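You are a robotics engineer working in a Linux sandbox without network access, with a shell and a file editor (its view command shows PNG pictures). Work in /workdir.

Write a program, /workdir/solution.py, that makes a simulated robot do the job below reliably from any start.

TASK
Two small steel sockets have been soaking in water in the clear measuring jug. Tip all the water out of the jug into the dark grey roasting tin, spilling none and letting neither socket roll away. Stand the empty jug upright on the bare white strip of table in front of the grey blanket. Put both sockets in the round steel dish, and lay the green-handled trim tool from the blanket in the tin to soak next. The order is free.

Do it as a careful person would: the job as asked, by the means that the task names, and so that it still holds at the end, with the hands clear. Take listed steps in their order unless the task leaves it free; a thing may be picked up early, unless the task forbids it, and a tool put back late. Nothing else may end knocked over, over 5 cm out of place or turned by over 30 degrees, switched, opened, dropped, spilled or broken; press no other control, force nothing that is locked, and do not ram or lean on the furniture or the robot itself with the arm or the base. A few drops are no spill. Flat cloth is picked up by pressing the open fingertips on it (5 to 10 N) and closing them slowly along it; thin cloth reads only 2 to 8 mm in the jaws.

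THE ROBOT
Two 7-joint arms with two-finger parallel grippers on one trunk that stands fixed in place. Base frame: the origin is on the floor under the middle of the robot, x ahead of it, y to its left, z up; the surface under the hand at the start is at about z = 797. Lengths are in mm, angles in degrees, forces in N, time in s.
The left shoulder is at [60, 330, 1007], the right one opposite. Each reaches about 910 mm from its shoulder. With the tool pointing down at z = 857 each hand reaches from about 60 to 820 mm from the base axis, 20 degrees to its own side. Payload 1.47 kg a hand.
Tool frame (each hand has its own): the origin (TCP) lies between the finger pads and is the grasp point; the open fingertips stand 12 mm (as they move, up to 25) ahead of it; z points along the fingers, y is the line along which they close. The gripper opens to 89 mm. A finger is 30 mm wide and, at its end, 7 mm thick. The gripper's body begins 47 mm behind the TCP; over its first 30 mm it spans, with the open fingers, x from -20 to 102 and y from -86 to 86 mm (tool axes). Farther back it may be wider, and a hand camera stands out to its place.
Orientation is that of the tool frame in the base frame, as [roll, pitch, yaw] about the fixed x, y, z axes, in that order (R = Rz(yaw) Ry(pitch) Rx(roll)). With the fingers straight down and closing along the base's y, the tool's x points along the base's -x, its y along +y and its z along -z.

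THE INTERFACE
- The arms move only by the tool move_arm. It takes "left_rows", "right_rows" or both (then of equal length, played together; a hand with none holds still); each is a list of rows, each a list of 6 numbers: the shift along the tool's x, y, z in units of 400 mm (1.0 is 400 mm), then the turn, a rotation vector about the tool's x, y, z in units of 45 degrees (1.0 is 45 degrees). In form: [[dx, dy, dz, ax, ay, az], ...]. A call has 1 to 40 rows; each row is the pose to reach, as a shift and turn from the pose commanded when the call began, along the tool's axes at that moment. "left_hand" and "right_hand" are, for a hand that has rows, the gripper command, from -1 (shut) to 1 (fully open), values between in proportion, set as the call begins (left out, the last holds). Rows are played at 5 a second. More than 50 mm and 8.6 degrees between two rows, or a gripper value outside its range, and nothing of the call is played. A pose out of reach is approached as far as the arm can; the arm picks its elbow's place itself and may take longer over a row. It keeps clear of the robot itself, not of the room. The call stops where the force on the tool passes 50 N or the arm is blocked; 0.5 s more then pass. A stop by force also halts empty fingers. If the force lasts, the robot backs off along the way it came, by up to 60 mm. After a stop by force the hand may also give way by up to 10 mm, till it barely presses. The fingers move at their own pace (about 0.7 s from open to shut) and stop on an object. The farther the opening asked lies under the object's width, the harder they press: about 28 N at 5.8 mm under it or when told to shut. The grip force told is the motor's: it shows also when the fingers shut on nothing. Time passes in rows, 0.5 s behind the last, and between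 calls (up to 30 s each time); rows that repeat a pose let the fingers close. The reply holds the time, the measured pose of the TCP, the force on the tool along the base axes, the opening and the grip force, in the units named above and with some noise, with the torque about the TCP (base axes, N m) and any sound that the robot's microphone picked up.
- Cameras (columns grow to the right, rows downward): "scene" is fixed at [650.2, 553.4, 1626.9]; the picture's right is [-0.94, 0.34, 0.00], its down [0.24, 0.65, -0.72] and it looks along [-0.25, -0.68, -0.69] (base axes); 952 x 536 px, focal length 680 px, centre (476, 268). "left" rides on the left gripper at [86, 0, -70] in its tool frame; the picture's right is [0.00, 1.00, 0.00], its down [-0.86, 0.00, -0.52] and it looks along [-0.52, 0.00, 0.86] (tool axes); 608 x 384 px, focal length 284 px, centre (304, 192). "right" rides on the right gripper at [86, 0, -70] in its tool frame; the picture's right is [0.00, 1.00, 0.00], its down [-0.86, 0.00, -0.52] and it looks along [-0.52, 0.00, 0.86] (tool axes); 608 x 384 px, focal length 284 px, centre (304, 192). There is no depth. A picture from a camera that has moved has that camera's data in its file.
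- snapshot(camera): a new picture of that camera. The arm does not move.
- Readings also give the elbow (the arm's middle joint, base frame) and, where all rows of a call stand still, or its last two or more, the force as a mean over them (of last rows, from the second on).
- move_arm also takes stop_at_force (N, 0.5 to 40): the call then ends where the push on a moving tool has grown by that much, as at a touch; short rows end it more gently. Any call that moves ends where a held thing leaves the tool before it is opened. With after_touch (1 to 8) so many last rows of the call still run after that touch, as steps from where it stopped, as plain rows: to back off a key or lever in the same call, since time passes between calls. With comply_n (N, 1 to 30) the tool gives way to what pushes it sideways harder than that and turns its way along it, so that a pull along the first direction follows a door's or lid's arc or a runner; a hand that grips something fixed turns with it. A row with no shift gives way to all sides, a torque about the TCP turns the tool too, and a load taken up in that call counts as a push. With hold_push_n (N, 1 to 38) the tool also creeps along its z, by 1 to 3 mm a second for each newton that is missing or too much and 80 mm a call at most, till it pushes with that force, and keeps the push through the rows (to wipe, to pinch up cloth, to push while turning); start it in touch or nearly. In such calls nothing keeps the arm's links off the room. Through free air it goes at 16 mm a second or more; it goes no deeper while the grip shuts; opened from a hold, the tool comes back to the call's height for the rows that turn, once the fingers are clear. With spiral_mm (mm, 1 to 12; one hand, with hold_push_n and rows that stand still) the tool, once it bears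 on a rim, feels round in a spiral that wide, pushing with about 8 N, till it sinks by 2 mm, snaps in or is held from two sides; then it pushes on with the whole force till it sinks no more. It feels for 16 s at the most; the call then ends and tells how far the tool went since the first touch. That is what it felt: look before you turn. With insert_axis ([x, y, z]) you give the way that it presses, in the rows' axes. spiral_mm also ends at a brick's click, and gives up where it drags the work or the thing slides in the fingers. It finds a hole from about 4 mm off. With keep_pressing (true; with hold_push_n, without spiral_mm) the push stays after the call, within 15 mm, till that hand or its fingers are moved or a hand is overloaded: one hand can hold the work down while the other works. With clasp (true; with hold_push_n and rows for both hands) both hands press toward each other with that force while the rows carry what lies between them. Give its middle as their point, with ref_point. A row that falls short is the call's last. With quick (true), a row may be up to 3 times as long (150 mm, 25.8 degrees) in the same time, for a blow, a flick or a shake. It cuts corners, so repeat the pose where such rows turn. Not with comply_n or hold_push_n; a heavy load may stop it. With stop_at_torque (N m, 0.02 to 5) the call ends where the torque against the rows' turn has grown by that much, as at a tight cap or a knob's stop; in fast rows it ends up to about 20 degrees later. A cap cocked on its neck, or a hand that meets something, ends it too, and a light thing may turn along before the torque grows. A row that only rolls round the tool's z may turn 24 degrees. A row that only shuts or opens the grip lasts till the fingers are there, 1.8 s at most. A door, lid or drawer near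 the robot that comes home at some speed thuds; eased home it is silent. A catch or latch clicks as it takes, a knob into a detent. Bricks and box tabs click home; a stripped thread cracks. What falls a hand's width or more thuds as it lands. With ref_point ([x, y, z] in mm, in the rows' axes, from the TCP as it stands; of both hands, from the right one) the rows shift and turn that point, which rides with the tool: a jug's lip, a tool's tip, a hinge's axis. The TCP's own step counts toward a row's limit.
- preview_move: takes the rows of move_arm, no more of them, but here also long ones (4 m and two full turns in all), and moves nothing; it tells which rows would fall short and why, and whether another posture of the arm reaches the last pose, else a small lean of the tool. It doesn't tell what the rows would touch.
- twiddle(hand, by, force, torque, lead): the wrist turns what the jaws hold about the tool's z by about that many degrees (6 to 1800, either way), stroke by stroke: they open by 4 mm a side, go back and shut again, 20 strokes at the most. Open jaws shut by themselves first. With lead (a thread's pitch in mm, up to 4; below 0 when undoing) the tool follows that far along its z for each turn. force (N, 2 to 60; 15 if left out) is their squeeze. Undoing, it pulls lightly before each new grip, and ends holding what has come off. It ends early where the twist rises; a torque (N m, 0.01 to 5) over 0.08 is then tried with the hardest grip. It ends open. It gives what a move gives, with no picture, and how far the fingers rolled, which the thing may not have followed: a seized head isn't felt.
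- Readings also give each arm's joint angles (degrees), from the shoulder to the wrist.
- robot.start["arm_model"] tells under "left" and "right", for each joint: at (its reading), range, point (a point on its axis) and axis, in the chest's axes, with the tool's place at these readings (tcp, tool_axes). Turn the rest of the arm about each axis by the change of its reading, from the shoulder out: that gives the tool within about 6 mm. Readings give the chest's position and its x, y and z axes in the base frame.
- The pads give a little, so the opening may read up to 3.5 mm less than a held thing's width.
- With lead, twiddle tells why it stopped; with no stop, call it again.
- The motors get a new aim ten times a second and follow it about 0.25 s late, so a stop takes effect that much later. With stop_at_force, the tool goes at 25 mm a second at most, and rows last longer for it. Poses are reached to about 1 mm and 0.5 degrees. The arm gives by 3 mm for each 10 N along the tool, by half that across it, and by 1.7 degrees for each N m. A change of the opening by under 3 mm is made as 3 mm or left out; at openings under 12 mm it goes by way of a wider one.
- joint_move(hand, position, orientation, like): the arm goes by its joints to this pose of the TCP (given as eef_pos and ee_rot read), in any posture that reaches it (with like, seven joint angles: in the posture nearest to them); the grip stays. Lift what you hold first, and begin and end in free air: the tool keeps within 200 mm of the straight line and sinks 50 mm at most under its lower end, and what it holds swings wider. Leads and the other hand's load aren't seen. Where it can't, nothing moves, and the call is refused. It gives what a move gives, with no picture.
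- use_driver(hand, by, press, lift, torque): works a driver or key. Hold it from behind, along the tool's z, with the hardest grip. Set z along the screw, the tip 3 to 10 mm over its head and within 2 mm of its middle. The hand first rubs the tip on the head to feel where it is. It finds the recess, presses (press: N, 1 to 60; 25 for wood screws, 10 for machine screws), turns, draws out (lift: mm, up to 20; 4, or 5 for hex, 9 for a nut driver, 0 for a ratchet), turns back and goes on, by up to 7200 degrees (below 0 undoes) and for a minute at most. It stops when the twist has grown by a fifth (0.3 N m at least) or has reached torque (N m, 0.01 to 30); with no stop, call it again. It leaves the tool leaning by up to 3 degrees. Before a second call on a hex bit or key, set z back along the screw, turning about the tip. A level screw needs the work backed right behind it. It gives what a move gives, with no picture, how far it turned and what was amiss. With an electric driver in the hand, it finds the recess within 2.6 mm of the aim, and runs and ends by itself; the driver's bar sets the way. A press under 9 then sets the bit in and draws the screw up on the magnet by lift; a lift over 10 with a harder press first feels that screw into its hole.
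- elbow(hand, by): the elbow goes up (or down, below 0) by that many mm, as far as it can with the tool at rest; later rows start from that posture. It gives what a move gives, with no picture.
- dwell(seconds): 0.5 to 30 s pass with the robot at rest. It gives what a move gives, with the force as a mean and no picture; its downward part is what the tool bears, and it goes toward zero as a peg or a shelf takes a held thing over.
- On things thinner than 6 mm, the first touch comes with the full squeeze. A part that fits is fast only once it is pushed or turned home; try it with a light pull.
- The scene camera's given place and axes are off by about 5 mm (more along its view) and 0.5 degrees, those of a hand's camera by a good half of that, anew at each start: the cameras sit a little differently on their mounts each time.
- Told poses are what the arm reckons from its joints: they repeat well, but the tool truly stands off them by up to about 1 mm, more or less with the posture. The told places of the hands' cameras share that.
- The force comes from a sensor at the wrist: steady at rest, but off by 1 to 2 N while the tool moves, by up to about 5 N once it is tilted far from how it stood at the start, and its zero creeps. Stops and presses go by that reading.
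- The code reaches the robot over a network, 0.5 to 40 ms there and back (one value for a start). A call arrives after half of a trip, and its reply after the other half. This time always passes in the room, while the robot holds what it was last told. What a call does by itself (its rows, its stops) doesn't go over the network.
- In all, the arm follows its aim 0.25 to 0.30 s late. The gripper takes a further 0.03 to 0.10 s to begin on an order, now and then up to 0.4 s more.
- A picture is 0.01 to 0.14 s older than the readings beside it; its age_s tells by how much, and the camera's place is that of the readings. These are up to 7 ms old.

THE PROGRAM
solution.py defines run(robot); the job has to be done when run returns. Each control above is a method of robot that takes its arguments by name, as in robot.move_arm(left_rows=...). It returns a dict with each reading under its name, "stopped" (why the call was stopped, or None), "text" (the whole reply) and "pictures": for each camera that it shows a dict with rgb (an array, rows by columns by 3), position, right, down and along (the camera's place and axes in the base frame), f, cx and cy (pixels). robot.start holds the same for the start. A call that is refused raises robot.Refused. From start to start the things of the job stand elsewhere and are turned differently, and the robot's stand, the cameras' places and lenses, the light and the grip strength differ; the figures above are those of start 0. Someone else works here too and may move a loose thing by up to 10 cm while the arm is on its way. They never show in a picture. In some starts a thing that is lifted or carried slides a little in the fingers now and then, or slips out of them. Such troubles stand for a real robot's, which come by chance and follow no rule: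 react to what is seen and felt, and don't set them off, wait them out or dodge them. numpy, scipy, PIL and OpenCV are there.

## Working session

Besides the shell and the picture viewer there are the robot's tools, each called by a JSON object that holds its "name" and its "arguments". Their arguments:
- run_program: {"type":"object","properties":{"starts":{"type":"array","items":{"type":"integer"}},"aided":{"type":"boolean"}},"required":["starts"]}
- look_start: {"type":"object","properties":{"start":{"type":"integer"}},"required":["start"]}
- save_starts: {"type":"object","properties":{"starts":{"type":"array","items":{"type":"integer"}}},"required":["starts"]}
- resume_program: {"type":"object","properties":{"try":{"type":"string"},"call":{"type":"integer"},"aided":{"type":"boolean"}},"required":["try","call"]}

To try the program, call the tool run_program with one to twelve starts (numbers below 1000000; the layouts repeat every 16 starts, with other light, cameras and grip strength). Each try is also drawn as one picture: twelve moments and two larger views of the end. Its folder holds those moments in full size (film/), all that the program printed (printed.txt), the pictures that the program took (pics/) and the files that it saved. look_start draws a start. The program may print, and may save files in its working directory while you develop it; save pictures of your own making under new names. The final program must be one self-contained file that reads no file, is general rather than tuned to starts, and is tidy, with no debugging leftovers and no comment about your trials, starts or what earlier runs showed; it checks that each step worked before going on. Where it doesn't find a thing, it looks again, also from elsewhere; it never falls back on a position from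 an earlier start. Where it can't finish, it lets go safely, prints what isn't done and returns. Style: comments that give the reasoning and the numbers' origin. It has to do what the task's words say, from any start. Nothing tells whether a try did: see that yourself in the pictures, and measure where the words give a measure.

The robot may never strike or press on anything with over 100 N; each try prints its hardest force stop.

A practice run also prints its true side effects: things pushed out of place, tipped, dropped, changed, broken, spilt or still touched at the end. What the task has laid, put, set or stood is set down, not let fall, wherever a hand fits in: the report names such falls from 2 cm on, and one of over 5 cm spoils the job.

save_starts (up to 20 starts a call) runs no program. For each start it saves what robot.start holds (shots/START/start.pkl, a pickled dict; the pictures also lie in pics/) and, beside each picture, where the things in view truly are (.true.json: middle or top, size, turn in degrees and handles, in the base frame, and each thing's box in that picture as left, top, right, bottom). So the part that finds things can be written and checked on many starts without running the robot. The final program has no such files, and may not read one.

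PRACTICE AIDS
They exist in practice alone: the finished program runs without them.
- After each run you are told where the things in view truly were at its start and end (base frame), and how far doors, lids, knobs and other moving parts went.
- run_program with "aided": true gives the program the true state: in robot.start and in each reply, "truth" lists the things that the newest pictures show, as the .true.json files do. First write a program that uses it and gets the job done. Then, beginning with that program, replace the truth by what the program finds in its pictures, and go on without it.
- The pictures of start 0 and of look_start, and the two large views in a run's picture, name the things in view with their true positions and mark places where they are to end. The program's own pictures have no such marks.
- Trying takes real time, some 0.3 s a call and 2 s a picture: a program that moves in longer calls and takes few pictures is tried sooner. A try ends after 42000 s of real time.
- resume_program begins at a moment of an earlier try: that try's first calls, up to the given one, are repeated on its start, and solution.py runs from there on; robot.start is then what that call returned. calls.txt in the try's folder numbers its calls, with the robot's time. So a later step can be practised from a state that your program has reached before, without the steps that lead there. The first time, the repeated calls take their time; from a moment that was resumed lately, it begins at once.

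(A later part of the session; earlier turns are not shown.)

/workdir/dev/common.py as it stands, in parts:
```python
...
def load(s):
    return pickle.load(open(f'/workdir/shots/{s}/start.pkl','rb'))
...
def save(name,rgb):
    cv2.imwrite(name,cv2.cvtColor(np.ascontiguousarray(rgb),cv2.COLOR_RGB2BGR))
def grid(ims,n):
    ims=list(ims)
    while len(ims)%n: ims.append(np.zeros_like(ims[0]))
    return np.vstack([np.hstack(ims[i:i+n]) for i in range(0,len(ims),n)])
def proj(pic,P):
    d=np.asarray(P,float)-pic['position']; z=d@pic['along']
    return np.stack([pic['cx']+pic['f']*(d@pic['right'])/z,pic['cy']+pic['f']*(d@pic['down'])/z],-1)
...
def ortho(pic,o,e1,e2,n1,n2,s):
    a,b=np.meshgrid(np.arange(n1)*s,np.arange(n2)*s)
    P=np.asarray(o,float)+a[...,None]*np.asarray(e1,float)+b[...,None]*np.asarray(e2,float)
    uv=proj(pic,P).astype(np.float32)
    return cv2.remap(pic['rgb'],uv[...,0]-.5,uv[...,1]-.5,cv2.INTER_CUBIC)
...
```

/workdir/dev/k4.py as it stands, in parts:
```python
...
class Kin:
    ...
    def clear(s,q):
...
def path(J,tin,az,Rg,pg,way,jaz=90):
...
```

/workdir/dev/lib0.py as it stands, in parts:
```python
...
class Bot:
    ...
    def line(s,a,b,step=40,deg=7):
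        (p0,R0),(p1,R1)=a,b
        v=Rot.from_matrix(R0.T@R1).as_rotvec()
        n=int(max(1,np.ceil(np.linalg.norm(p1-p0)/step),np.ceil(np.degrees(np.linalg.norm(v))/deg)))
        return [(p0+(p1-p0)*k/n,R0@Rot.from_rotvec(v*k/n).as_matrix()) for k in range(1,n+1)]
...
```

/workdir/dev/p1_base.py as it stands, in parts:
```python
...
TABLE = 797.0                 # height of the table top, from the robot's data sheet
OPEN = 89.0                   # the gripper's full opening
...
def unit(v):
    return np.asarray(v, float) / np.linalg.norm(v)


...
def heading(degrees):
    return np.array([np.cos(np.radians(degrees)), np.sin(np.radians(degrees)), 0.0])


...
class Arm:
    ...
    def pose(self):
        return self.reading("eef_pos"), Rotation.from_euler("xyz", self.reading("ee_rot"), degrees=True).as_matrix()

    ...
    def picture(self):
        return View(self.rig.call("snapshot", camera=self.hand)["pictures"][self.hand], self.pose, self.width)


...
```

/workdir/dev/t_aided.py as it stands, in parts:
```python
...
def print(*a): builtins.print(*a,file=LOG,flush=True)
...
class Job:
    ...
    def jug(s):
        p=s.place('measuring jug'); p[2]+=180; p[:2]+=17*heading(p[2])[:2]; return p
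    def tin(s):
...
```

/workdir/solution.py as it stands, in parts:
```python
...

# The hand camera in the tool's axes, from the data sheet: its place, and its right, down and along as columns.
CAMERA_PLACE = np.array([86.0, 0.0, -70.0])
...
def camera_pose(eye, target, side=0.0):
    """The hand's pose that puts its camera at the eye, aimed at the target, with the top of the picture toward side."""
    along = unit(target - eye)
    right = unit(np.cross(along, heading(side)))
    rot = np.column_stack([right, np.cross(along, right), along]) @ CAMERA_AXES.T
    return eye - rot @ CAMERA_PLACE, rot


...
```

View /workdir/dev/b.png

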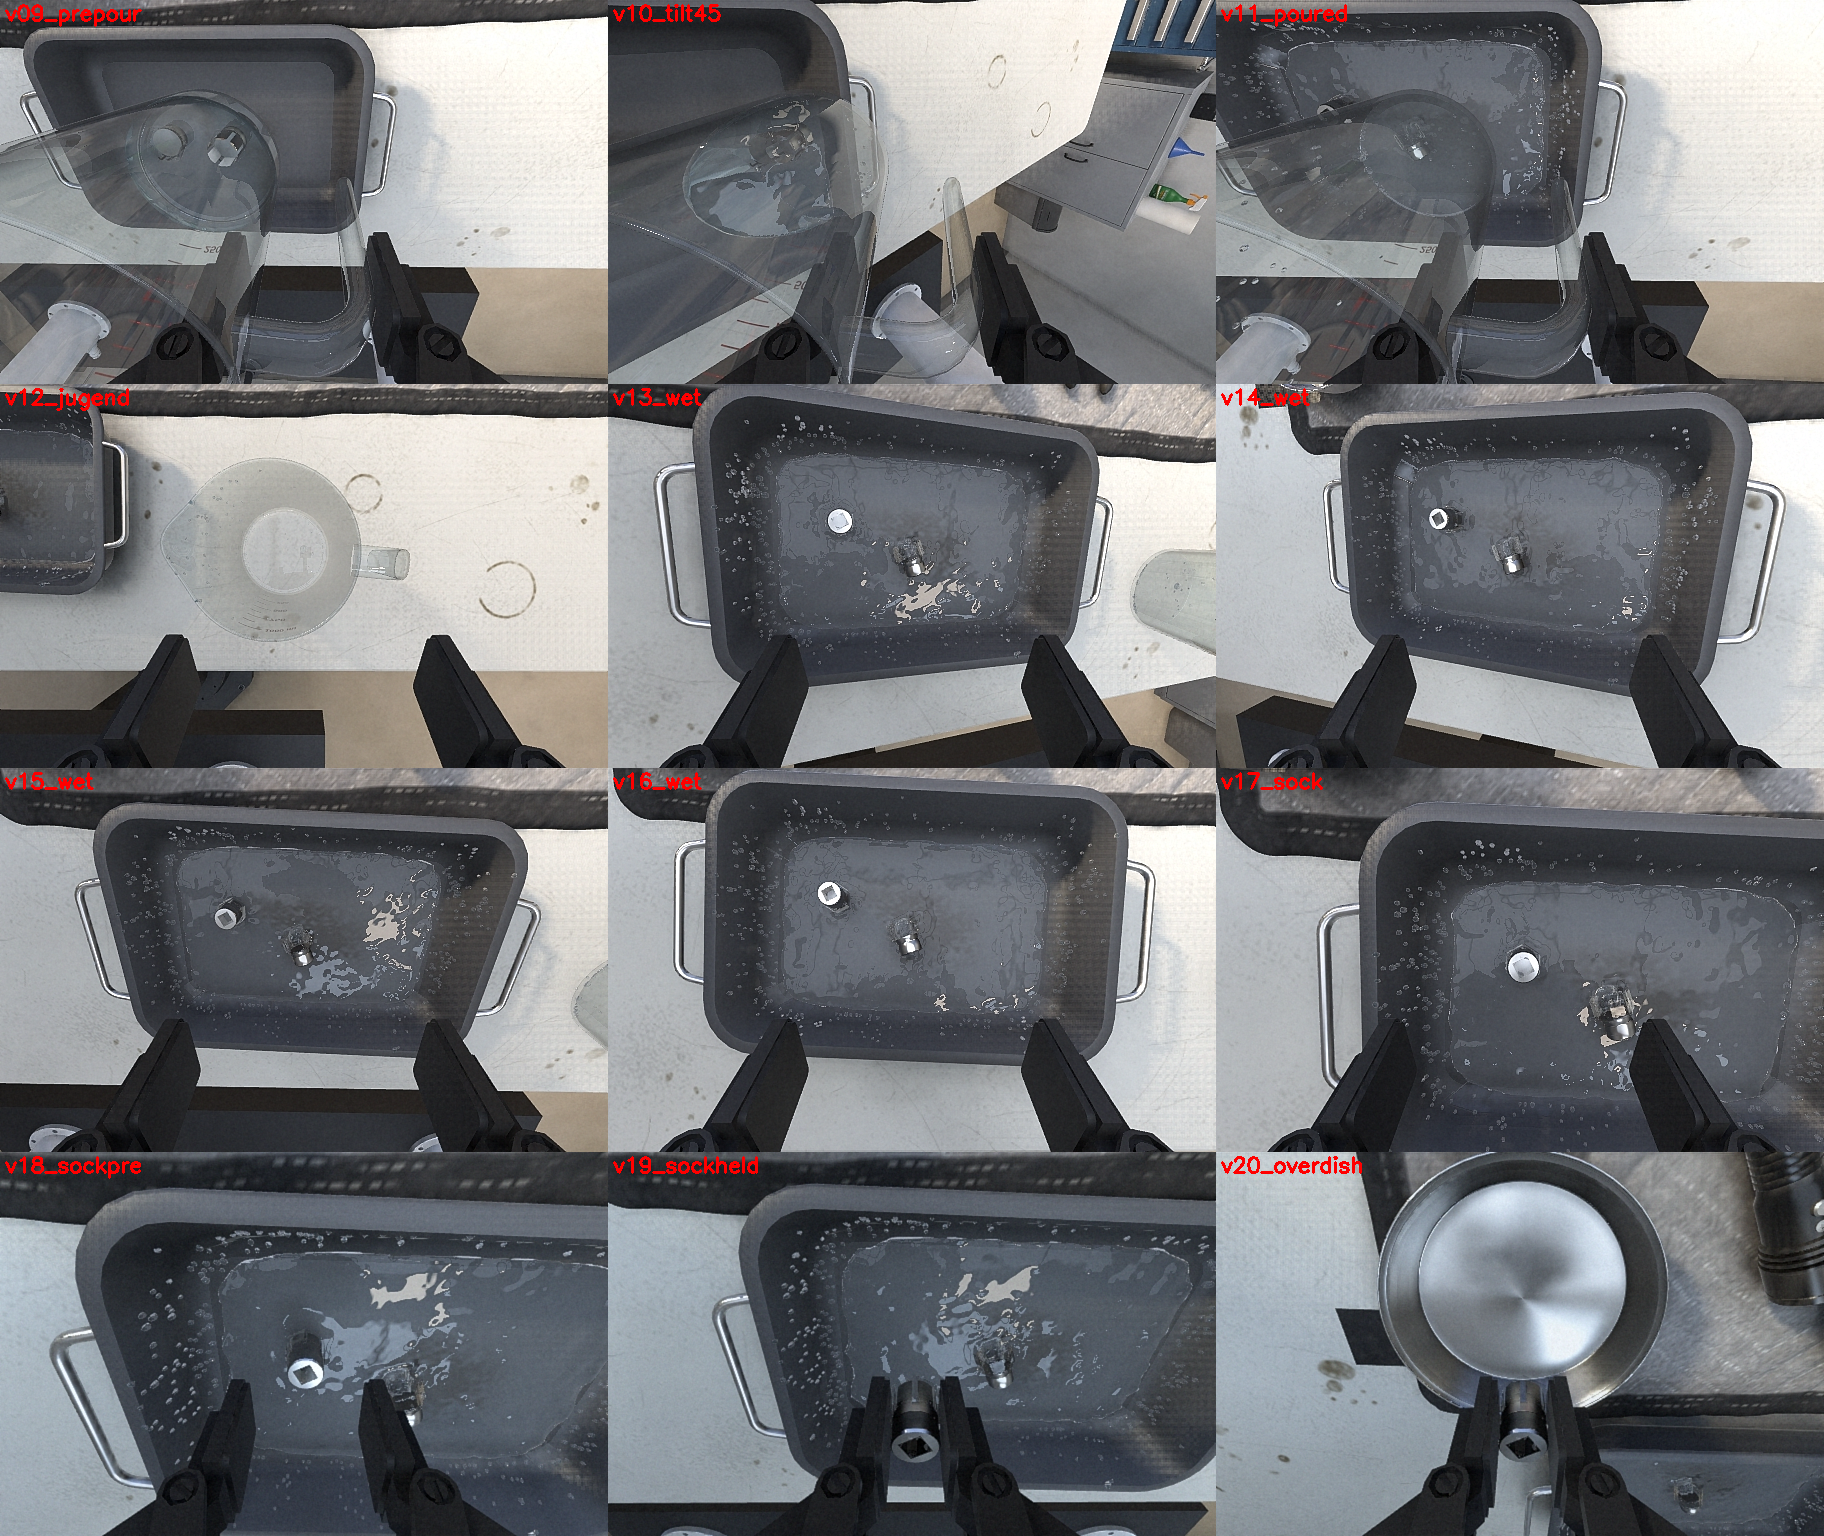

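View /workdir/dev/a.png

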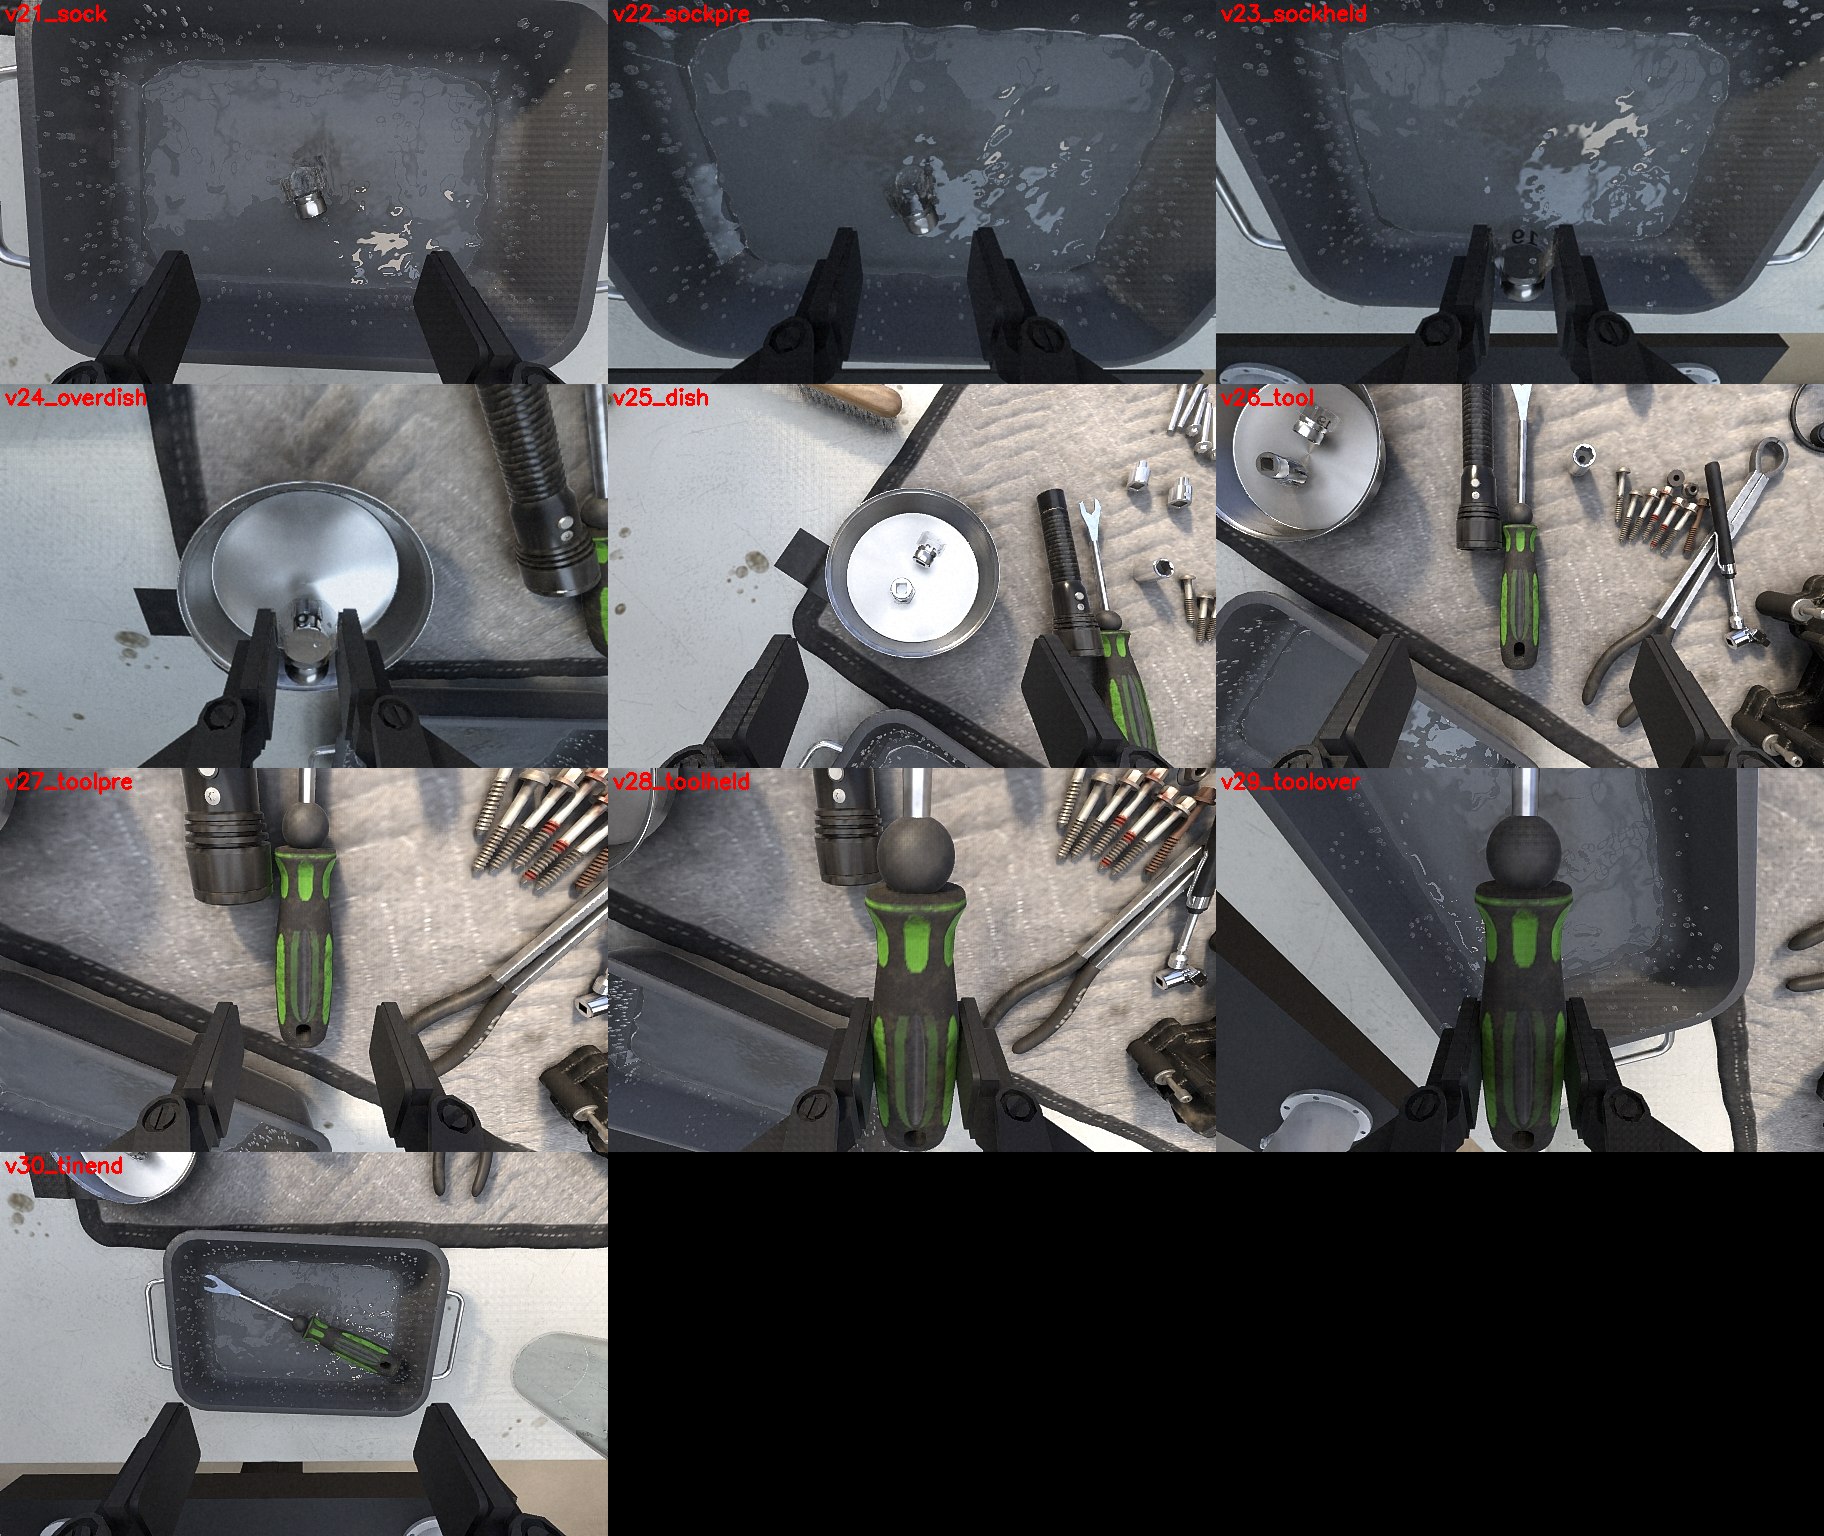

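```bash
cd /workdir/dev; cat > data.py <<'EOF'
from common import *
def views(*tags,runs='0*'):
    out=[]
    for f in sorted(glob.glob(f'/workdir/runs/{runs}/v*.pkl')):
        tag=os.path.basename(f)[4:-4]
        if not tags or tag in tags:
            d=pickle.load(open(f,'rb')); d['name']=f.split('/')[-2][-2:]+'.'+f.split('/')[-2][1:3]+'.'+os.path.basename(f)[1:-4]; d['tag']=tag; d['run']=f.split('/')[-2]; out.append(d)
    return out
def hd(a): return np.array([np.cos(np.radians(a)),np.sin(np.radians(a)),0])
def place(d,n):
    t=d['T'][{'jug':'measuring jug','tin':'roasting tin','dish':'steel parts dish','tool':'trim clip tool'}[n]]
    p=np.array([*t['centre'][:2],t['yaw']],float)
    if n=='jug': p[2]+=180; p[:2]+=17*hd(p[2])[:2]
    if n=='tin': p[2]%=180
    if n=='tool': p[2]+=122
    return p
def own(d,p,z,h1,h2,s):
    e1,e2=hd(p[2]),hd(p[2]-90)
    return ortho(d['pic'],np.array([p[0],p[1],z])-e1*h1-e2*h2,e1,e2,int(2*h1/s),int(2*h2/s),s)
EOF
python - <<'EOF'
from data import *
V=views('jug')
ims=[]
for d in V[:12]:
    m=own(d,place(d,'jug'),942,120,80,.4).astype(float); m=np.clip((m-np.median(m))*3+128,0,255).astype(np.uint8)
    cv2.circle(m,(300,200),150,(255,0,0),1); cv2.line(m,(0,200),(600,200),(255,0,0),1)
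    for k in range(0,600,25): cv2.line(m,(k,195),(k,205),(255,0,0),1)
    cv2.putText(m,d['name'],(5,20),0,.7,(255,0,0),2); ims.append(m)
save('a.png',grid(ims,3))
print(V[0]['T']['measuring jug'])
EOF
```

```text
{'name': 'measuring jug', 'centre': [450.0, 155.0, 869.0], 'size': [173.0, 120.0, 145.0], 'yaw': -90.0, 'tilt': 0, 'foot_top_z': [797.0, 942.0], 'handles': [[450.0, 75.0, 877.0]]}
```

View /workdir/dev/a.png

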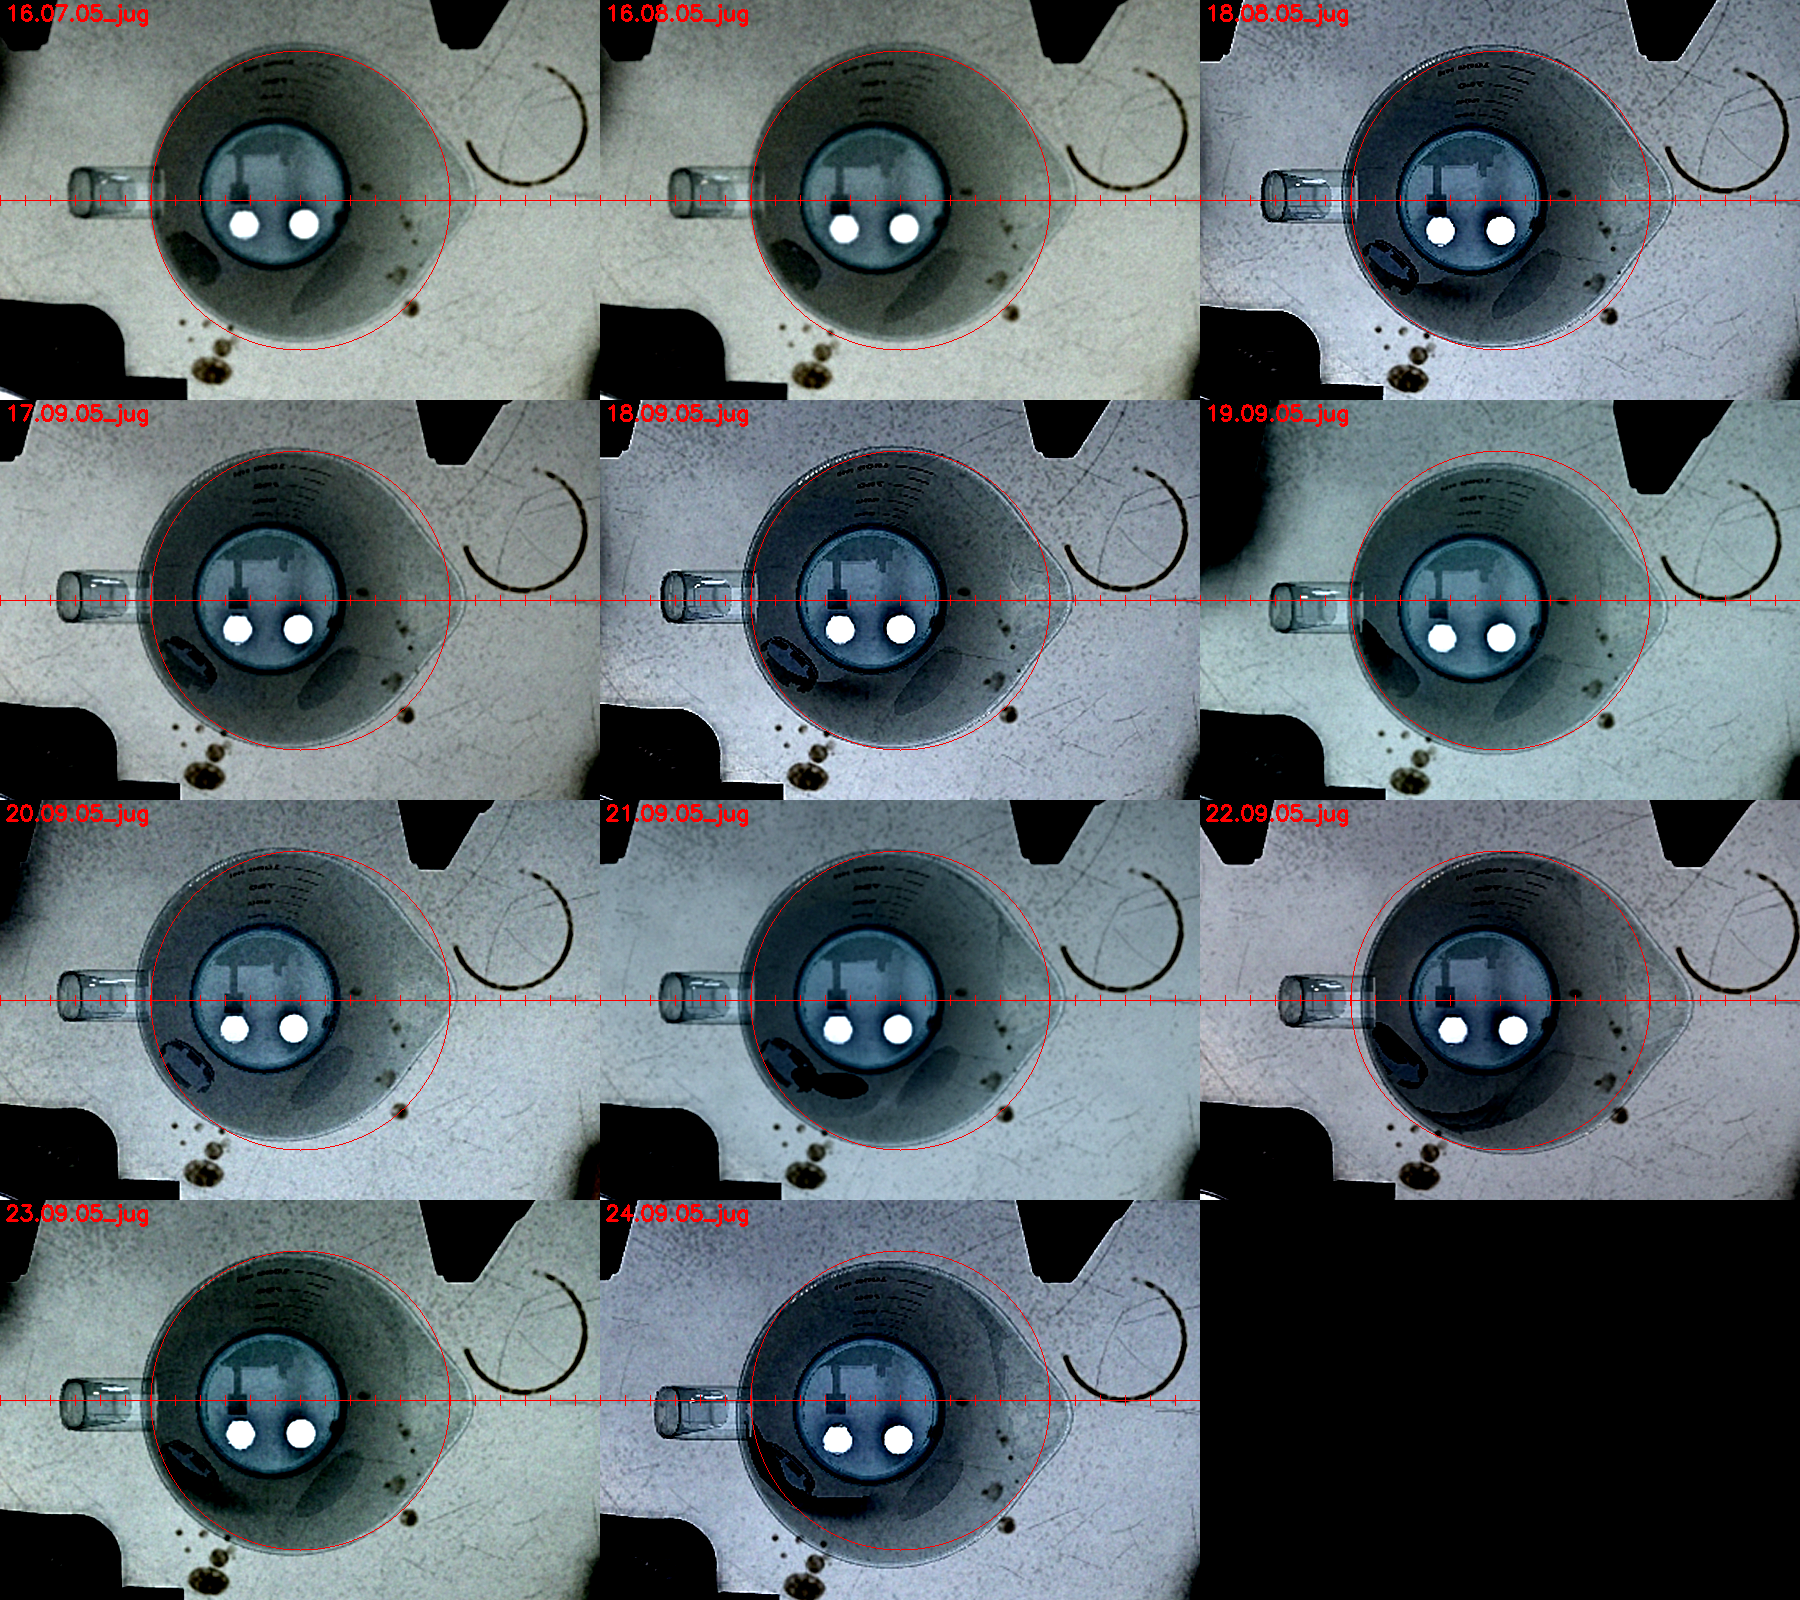

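```bash
cd /workdir/dev; python - <<'EOF'
from data import *
ims=[]
for r in ('009_start20','009_start22'):
    V=views('tinwide','blanket','jugwide','tin','strip','jug',runs=r)
    m=np.max([d['pic']['rgb'] for d in V],0)
    m=(255*(m/255.)**.5).astype(np.uint8)
    im=cv2.resize(m[230:384,40:570],None,fx=3.4,fy=3.4,interpolation=cv2.INTER_CUBIC)
    p,R=V[0]['pose']; w=V[0]['width']/2
    for s in (-1,1):
        for a,b in (((15,w,12),(15,w+7,12)),((15,w,12),(-15,w,12)),((-15,w,12),(-15,w,-25)),((15,w+7,12),(15,w+7,-25)),((15,w,12),(15,w,-25))):
            uv=proj(V[0]['pic'],(np.array([a,b])*[1,s,1])@R.T+p); uv=((uv-[40,230])*3.4).astype(int)
            cv2.line(im,tuple(uv[0].tolist()),tuple(uv[1].tolist()),(255,0,0),1)
    ims.append(im); print(V[0]['pic']['f'],w,R.T@(V[0]['pic']['position']-p))
save('a.png',grid(ims,1))
EOF
```

```text
283.8 44.35 [ 85.98584937   0.34759484 -69.91425381]
283.8 44.4 [ 86.25959162  -0.44244262 -69.45406466]
```

View /workdir/dev/a.png

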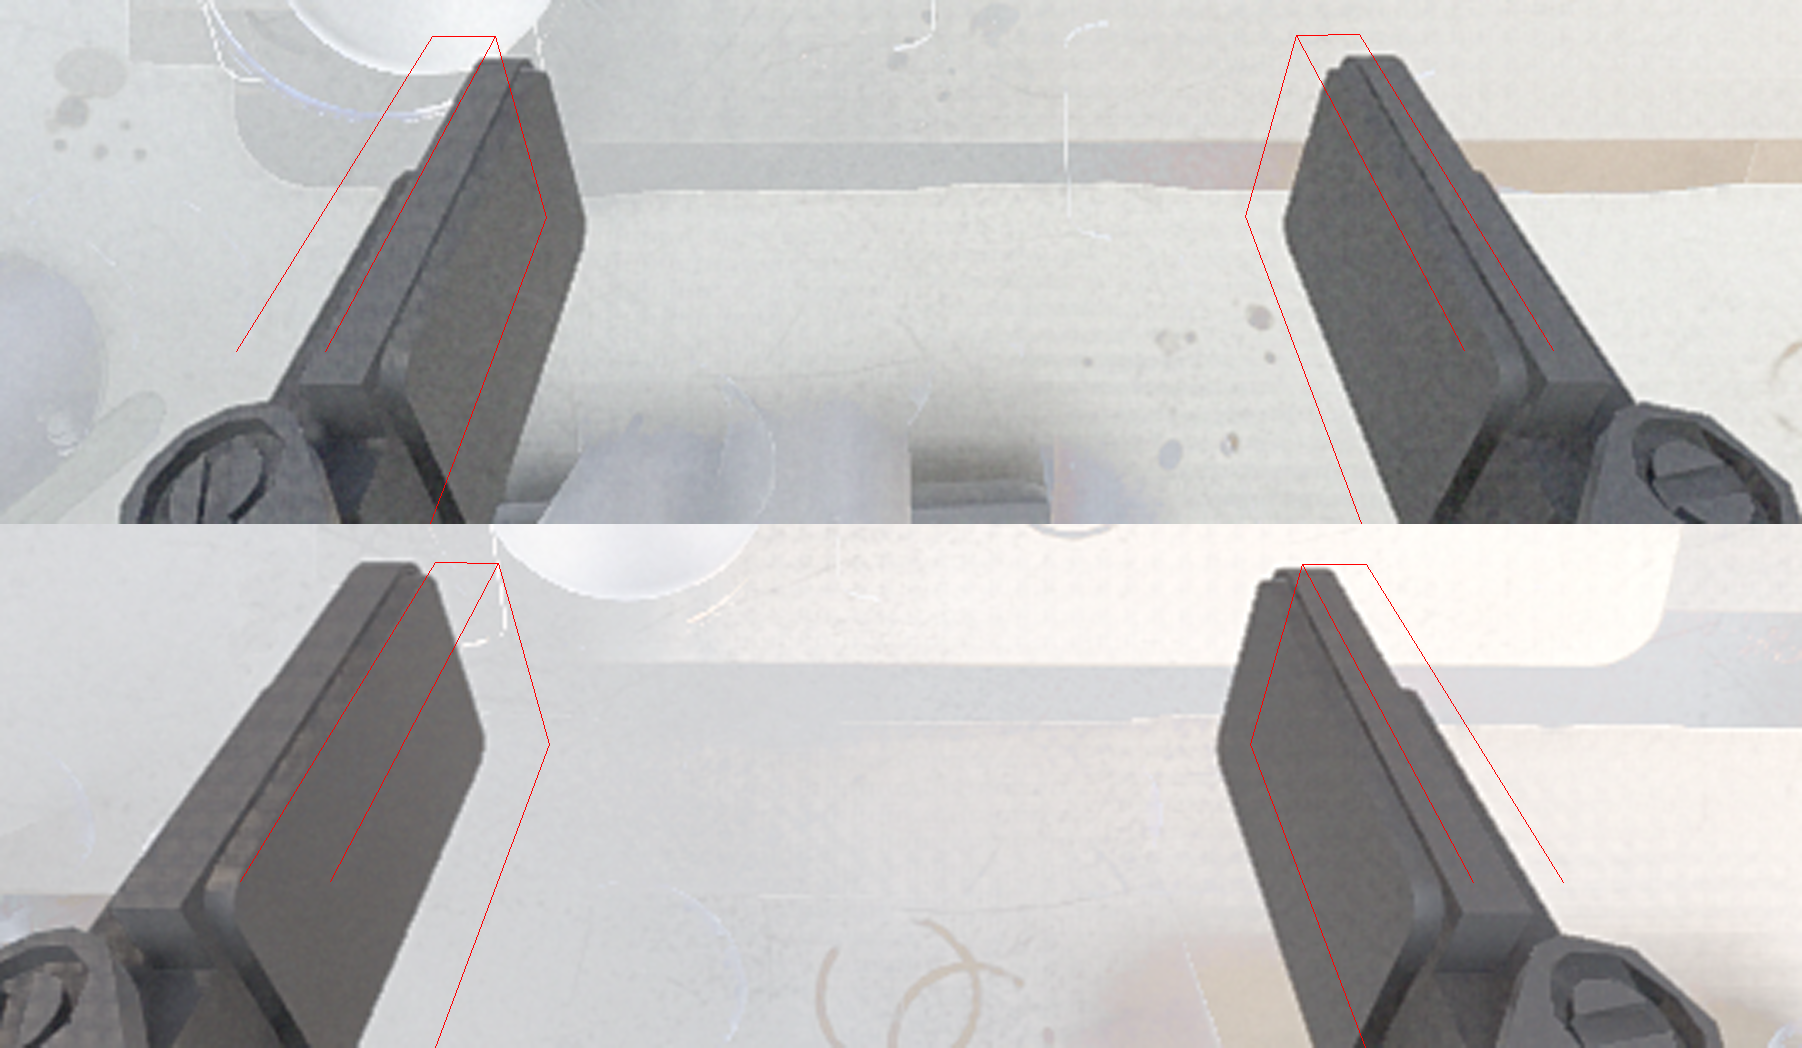

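```bash
cd /workdir/dev; cat > p2_view.py <<'EOF'
# ---------------------------------------------------------------------------------------------- pictures

# The hand camera in the tool's axes, from the data sheet: its place, and its right, down and along as columns.
CAMERA_PLACE = np.array([86.0, 0.0, -70.0])
CAMERA_AXES = np.column_stack([Y, unit([-0.857, 0, -0.516]), unit([-0.516, 0, 0.857])])


def camera_pose(eye, target, side=0.0):
    """The hand's pose that puts its camera at the eye, aimed at the target, with the top of the picture toward side."""
    along = unit(target - eye)
    right = unit(np.cross(along, heading(side)))
    rot = np.column_stack([right, np.cross(along, right), along]) @ CAMERA_AXES.T
    return eye - rot @ CAMERA_PLACE, rot


def blur(image, sigma):
    return cv2.GaussianBlur(image, (0, 0), sigma) if sigma else image


def lattice(*axes):
    """All combinations of the values, with the coordinates along the last axis."""
    return np.stack(np.meshgrid(*axes, indexing="ij"), -1)


def span(reach, step):
    return np.arange(-(reach // step), reach // step + 1) * float(step)


def outline(*lines, spacing=10):
    """Evenly spaced points along some polylines, and the direction of the line at each, as one array."""
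    out = []
    for line in map(np.array, lines):
        run = np.r_[0, np.cumsum(np.linalg.norm(np.diff(line, axis=0), axis=1))]
        cuts = np.linspace(0, run[-1], max(round(run[-1] / spacing), 1) + 1)
        ends = np.column_stack([np.interp(cuts, run, c) for c in line.T])
        middles = np.column_stack([np.interp((cuts[1:] + cuts[:-1]) / 2, run, c) for c in line.T])
        out.append([middles, np.diff(ends, axis=0)])
    return np.concatenate(out, 1).astype(np.float32)


def placed(shape, places):
    """An outline (heights over the table) set down at each of several places."""
    rot = Rotation.from_euler("z", places[:, 2:3], degrees=True).as_matrix().astype(np.float32)
    points, directions = shape[:, None] @ rot.transpose(0, 2, 1)
    return points + np.insert(places[:, None, :2], 2, TABLE, 2).astype(np.float32), directions


def climb(score, tries, step):
    """Coarse to fine: keeps the best of the tries and looks around them in halved steps, down to a tenth.
    score(tries, coarse) is told how coarse the search still is, from 1 down. Returns the best try and its score."""
    around = lattice(*[(-s, 0, s) if s else (0,) for s in step]).reshape(-1, len(step))
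    for coarse, keep in ((1, 60), (0.5, 20), (0.25, 8), (0.125, 3), (0.0625, 1)):
        scores = np.concatenate([score(tries[i:i + 3000], coarse) for i in range(0, len(tries), 3000)])
        best = tries[np.argsort(-scores)[:keep]]
        tries = np.unique((best[:, None] + around * coarse / 2).reshape(-1, len(step)), axis=0)
    return best[0], float(scores.max())


class View:
    """A picture with its camera. Where a hand took it, pose and width tell where its fingers are."""

    def __init__(self, picture, pose=None, width=OPEN):
        self.rgb = np.asarray(picture["rgb"], np.float32)
        self.eye = np.asarray(picture["position"], np.float32)
        self.axes = np.array([picture["right"], picture["down"], picture["along"]], np.float32)
        self.f, self.centre = picture["f"], np.float32([picture["cx"], picture["cy"]]) - 0.5
        self.pose, self.width = pose, width
        self.light = np.log(self.rgb.mean(2) + 12)        # in logarithms, contrast doesn't depend on the exposure
        self.clear = np.ones(self.light.shape, np.float32)
        self.edge_maps = {}

    def pixels(self, points):
        d = (np.asarray(points, np.float32) - self.eye) @ self.axes.T
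        return self.centre + np.float32(self.f) * d[..., :2] / np.maximum(d[..., 2:], 1)

    def hide(self, corners):
        """Marks what lies behind a convex body as unseen."""
        cv2.fillConvexPoly(self.clear, cv2.convexHull(np.int32(self.pixels(corners).reshape(-1, 2).clip(-9999, 9999))), 0)

    def hide_fingers(self):
        p, r = self.pose
        tip = 13 + 13 * np.sqrt(max(1 - (self.width / OPEN) ** 2, 0))      # closing fingers swing forward
        for side in (-1, 1):
            y = self.width / 2 + np.array([-1.5, 9, 14, 36])
            finger = lattice((-17, 17), side * y[:2], (tip, -45)).reshape(-1, 3)
            shank = lattice((-17, 17), side * y[1:3], (tip - 18, -45)).reshape(-1, 3)
            self.hide(np.vstack([finger, shank]) @ r.T + p)
            self.hide(lattice((-17, 22), side * y[::3], (tip - 41, -50)) @ r.T + p)

    def sample(self, image, points):
        """The image's values at a table of points in the room; zero where they are outside the picture."""
        return cv2.remap(image, self.pixels(points), None, cv2.INTER_LINEAR)

    def edges(self, sigma):
        """For each pixel: how much of an edge it is, as a vector at twice the edge's angle, and whether it is seen.
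        Each gradient is measured against those around it, so that the faint rim of clear plastic counts nearly as much
        as a black one, and texture, which has edges every way, sums to nothing."""
        if sigma not in self.edge_maps:
            gy, gx = np.gradient(blur(self.light, 1.0))
            size, angle = np.hypot(gx, gy), 2 * np.arctan2(gy, gx)
            grain = np.percentile(size, 30)
            strength = np.tanh(size / (blur(size, 4) + 1.5 * grain) / 1.5) * self.clear
            self.edge_maps[sigma] = blur(np.dstack([strength * np.cos(angle), strength * np.sin(angle), self.clear]), sigma)
        return self.edge_maps[sigma]

    def agreement(self, points, directions, coarse=0.0, least=0.7):
        """How well each row of outline points lies on edges, from about 0 to 1. What is unseen is left out, but at
        least that share of the outline counts."""
        d, t = (points - self.eye) @ self.axes.T, directions @ self.axes.T
        du, dv = t[..., 0] * d[..., 2] - d[..., 0] * t[..., 2], t[..., 1] * d[..., 2] - d[..., 1] * t[..., 2]
        e = self.sample(self.edges(2.0 * coarse if coarse > 0.2 else 0), points)
        fit = (e[..., 0] * (dv * dv - du * du) - e[..., 1] * 2 * du * dv) / (du * du + dv * dv + 1e-6)
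        return fit.mean(1) / np.maximum(e[..., 2].mean(1), least)


class Mount:
    """A hand camera sits some mm off its told place. The open fingers, always in its picture, show by how much."""
    # The edges of one open finger that stand against the background, in the tool's axes, from the data sheet's sizes.
    FINGER = outline([(15, 53.7, -26), (15, 53.7, -8)], [(15, 51.3, -4), (15, 51.3, 10)], [(15, 50.5, 12), (15, 46.5, 12)],
                     [(11, 44.35, 11.5), (-11, 44.35, 11.5)], [(-14.5, 44.35, 8), (-14.5, 44.35, -22)], spacing=1.5)

    def __init__(self):
        self.brightest, self.count, self.offset = 0, 0, np.zeros(3)

    def correct(self, picture, pose, width):
        """The picture as a view from where the camera truly is."""
        if width > OPEN - 1 and self.count < 6:
            # The brightest of several pictures shows the black fingers against a light ground all round.
            self.brightest, self.count = np.maximum(self.brightest, picture["rgb"]), self.count + 1
            view = View({**picture, "rgb": self.brightest, "position": CAMERA_PLACE,
                         **dict(zip(("right", "down", "along"), CAMERA_AXES.T))})
            points, directions = np.concatenate([self.FINGER, self.FINGER * np.float32([1, -1, 1])], 1)
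            self.offset, self.quality = climb(
                lambda tries, coarse: view.agreement(points - np.float32(tries[:, None]), directions, coarse),
                lattice(*[span(10, 1.25)] * 3).reshape(-1, 3), (1.25, 1.25, 1.25))
        view = View({**picture, "position": picture["position"] + pose[1] @ self.offset}, pose, width)
        view.hide_fingers()
        return view

EOF
cat > lib.py <<'EOF'
exec(open('/workdir/dev/p1_base.py').read()); exec(open('/workdir/dev/p2_view.py').read())
import os
if os.path.exists('/workdir/dev/p3_find.py'): exec(open('/workdir/dev/p3_find.py').read())
from data import *
np.set_printoptions(suppress=True,linewidth=170)
EOF
cat > c1.py <<'EOF'
from lib import *
import time
ims=[]
for r in sorted(glob.glob('../runs/00[789]*')):
    V=views('tinwide','blanket','jugwide','tin','strip','jug',runs=os.path.basename(r)); M=Mount(); o=[]
    t=time.time()
    for d in V: v=M.correct(d['pic'],d['pose'],d['width']); o.append(np.r_[M.offset,M.quality].round(2))
    print(r[-11:],o[0],o[1],o[-1],round(time.time()-t,1))
    m=(255*(M.brightest/255.)**.5*(.7+.3*v.clear[...,None])).astype(np.uint8); im=cv2.resize(m[230:384,40:570],None,fx=3.4,fy=3.4,interpolation=cv2.INTER_CUBIC)
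    p,R=v.pose
    for s in (-1,1):
        for uv in v.pixels((M.FINGER[0]*[1,s,1])@R.T+p): cv2.circle(im,tuple(((uv+.5-[40,230])*3.4).astype(int).tolist()),1,(255,0,0),-1)
    ims.append(im)
save('a.png',grid([ims[4],ims[6],ims[8]],1))
EOF
python c1.py
```

```text
007_start16 [4.38 1.09 1.72 0.63] [4.3  1.17 2.03 0.72] [4.3  1.25 1.95 0.87] 0.3
008_start16 [4.45 1.09 1.72 0.6 ] [4.38 1.17 2.19 0.71] [4.3  1.25 1.95 0.87] 0.3
008_start18 [ 1.64 -1.17  3.67  0.6 ] [ 1.56 -1.17  3.59  0.69] [ 1.48 -1.09  3.98  0.78] 0.4
009_start17 [ 0.78 -3.52  3.05  0.69] [ 0.78 -3.52  3.12  0.77] [ 0.86 -3.52  2.89  0.83] 0.3
009_start18 [ 1.56 -1.17  3.59  0.6 ] [ 1.64 -1.17  3.67  0.66] [ 1.41 -1.02  3.83  0.77] 0.3
009_start19 [ 0.08  0.31 -4.53  0.59] [ 0.23  0.31 -4.22  0.75] [ 0.16  0.31 -4.3   0.81] 0.3
009_start20 [ 2.66 -4.69 -0.55  0.54] [ 2.81 -4.69 -0.31  0.72] [ 2.81 -4.69 -0.39  0.82] 0.4
009_start21 [ 1.33 -3.12  1.41  0.69] [ 1.33 -3.12  1.41  0.76] [ 1.33 -3.12  1.41  0.82] 0.3
009_start22 [-2.27  5.78  2.81  0.58] [-2.42  5.86  2.97  0.66] [-2.42  5.86  2.89  0.78] 0.3
009_start23 [-3.52 -1.95  3.44  0.6 ] [-3.83 -1.8   3.67  0.73] [-3.75 -1.88  3.44  0.75] 0.3
009_start24 [-6.09 -1.95  3.75  0.51] [-6.02 -1.95  3.67  0.71] [-5.94 -1.95  3.75  0.74] 0.3
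```

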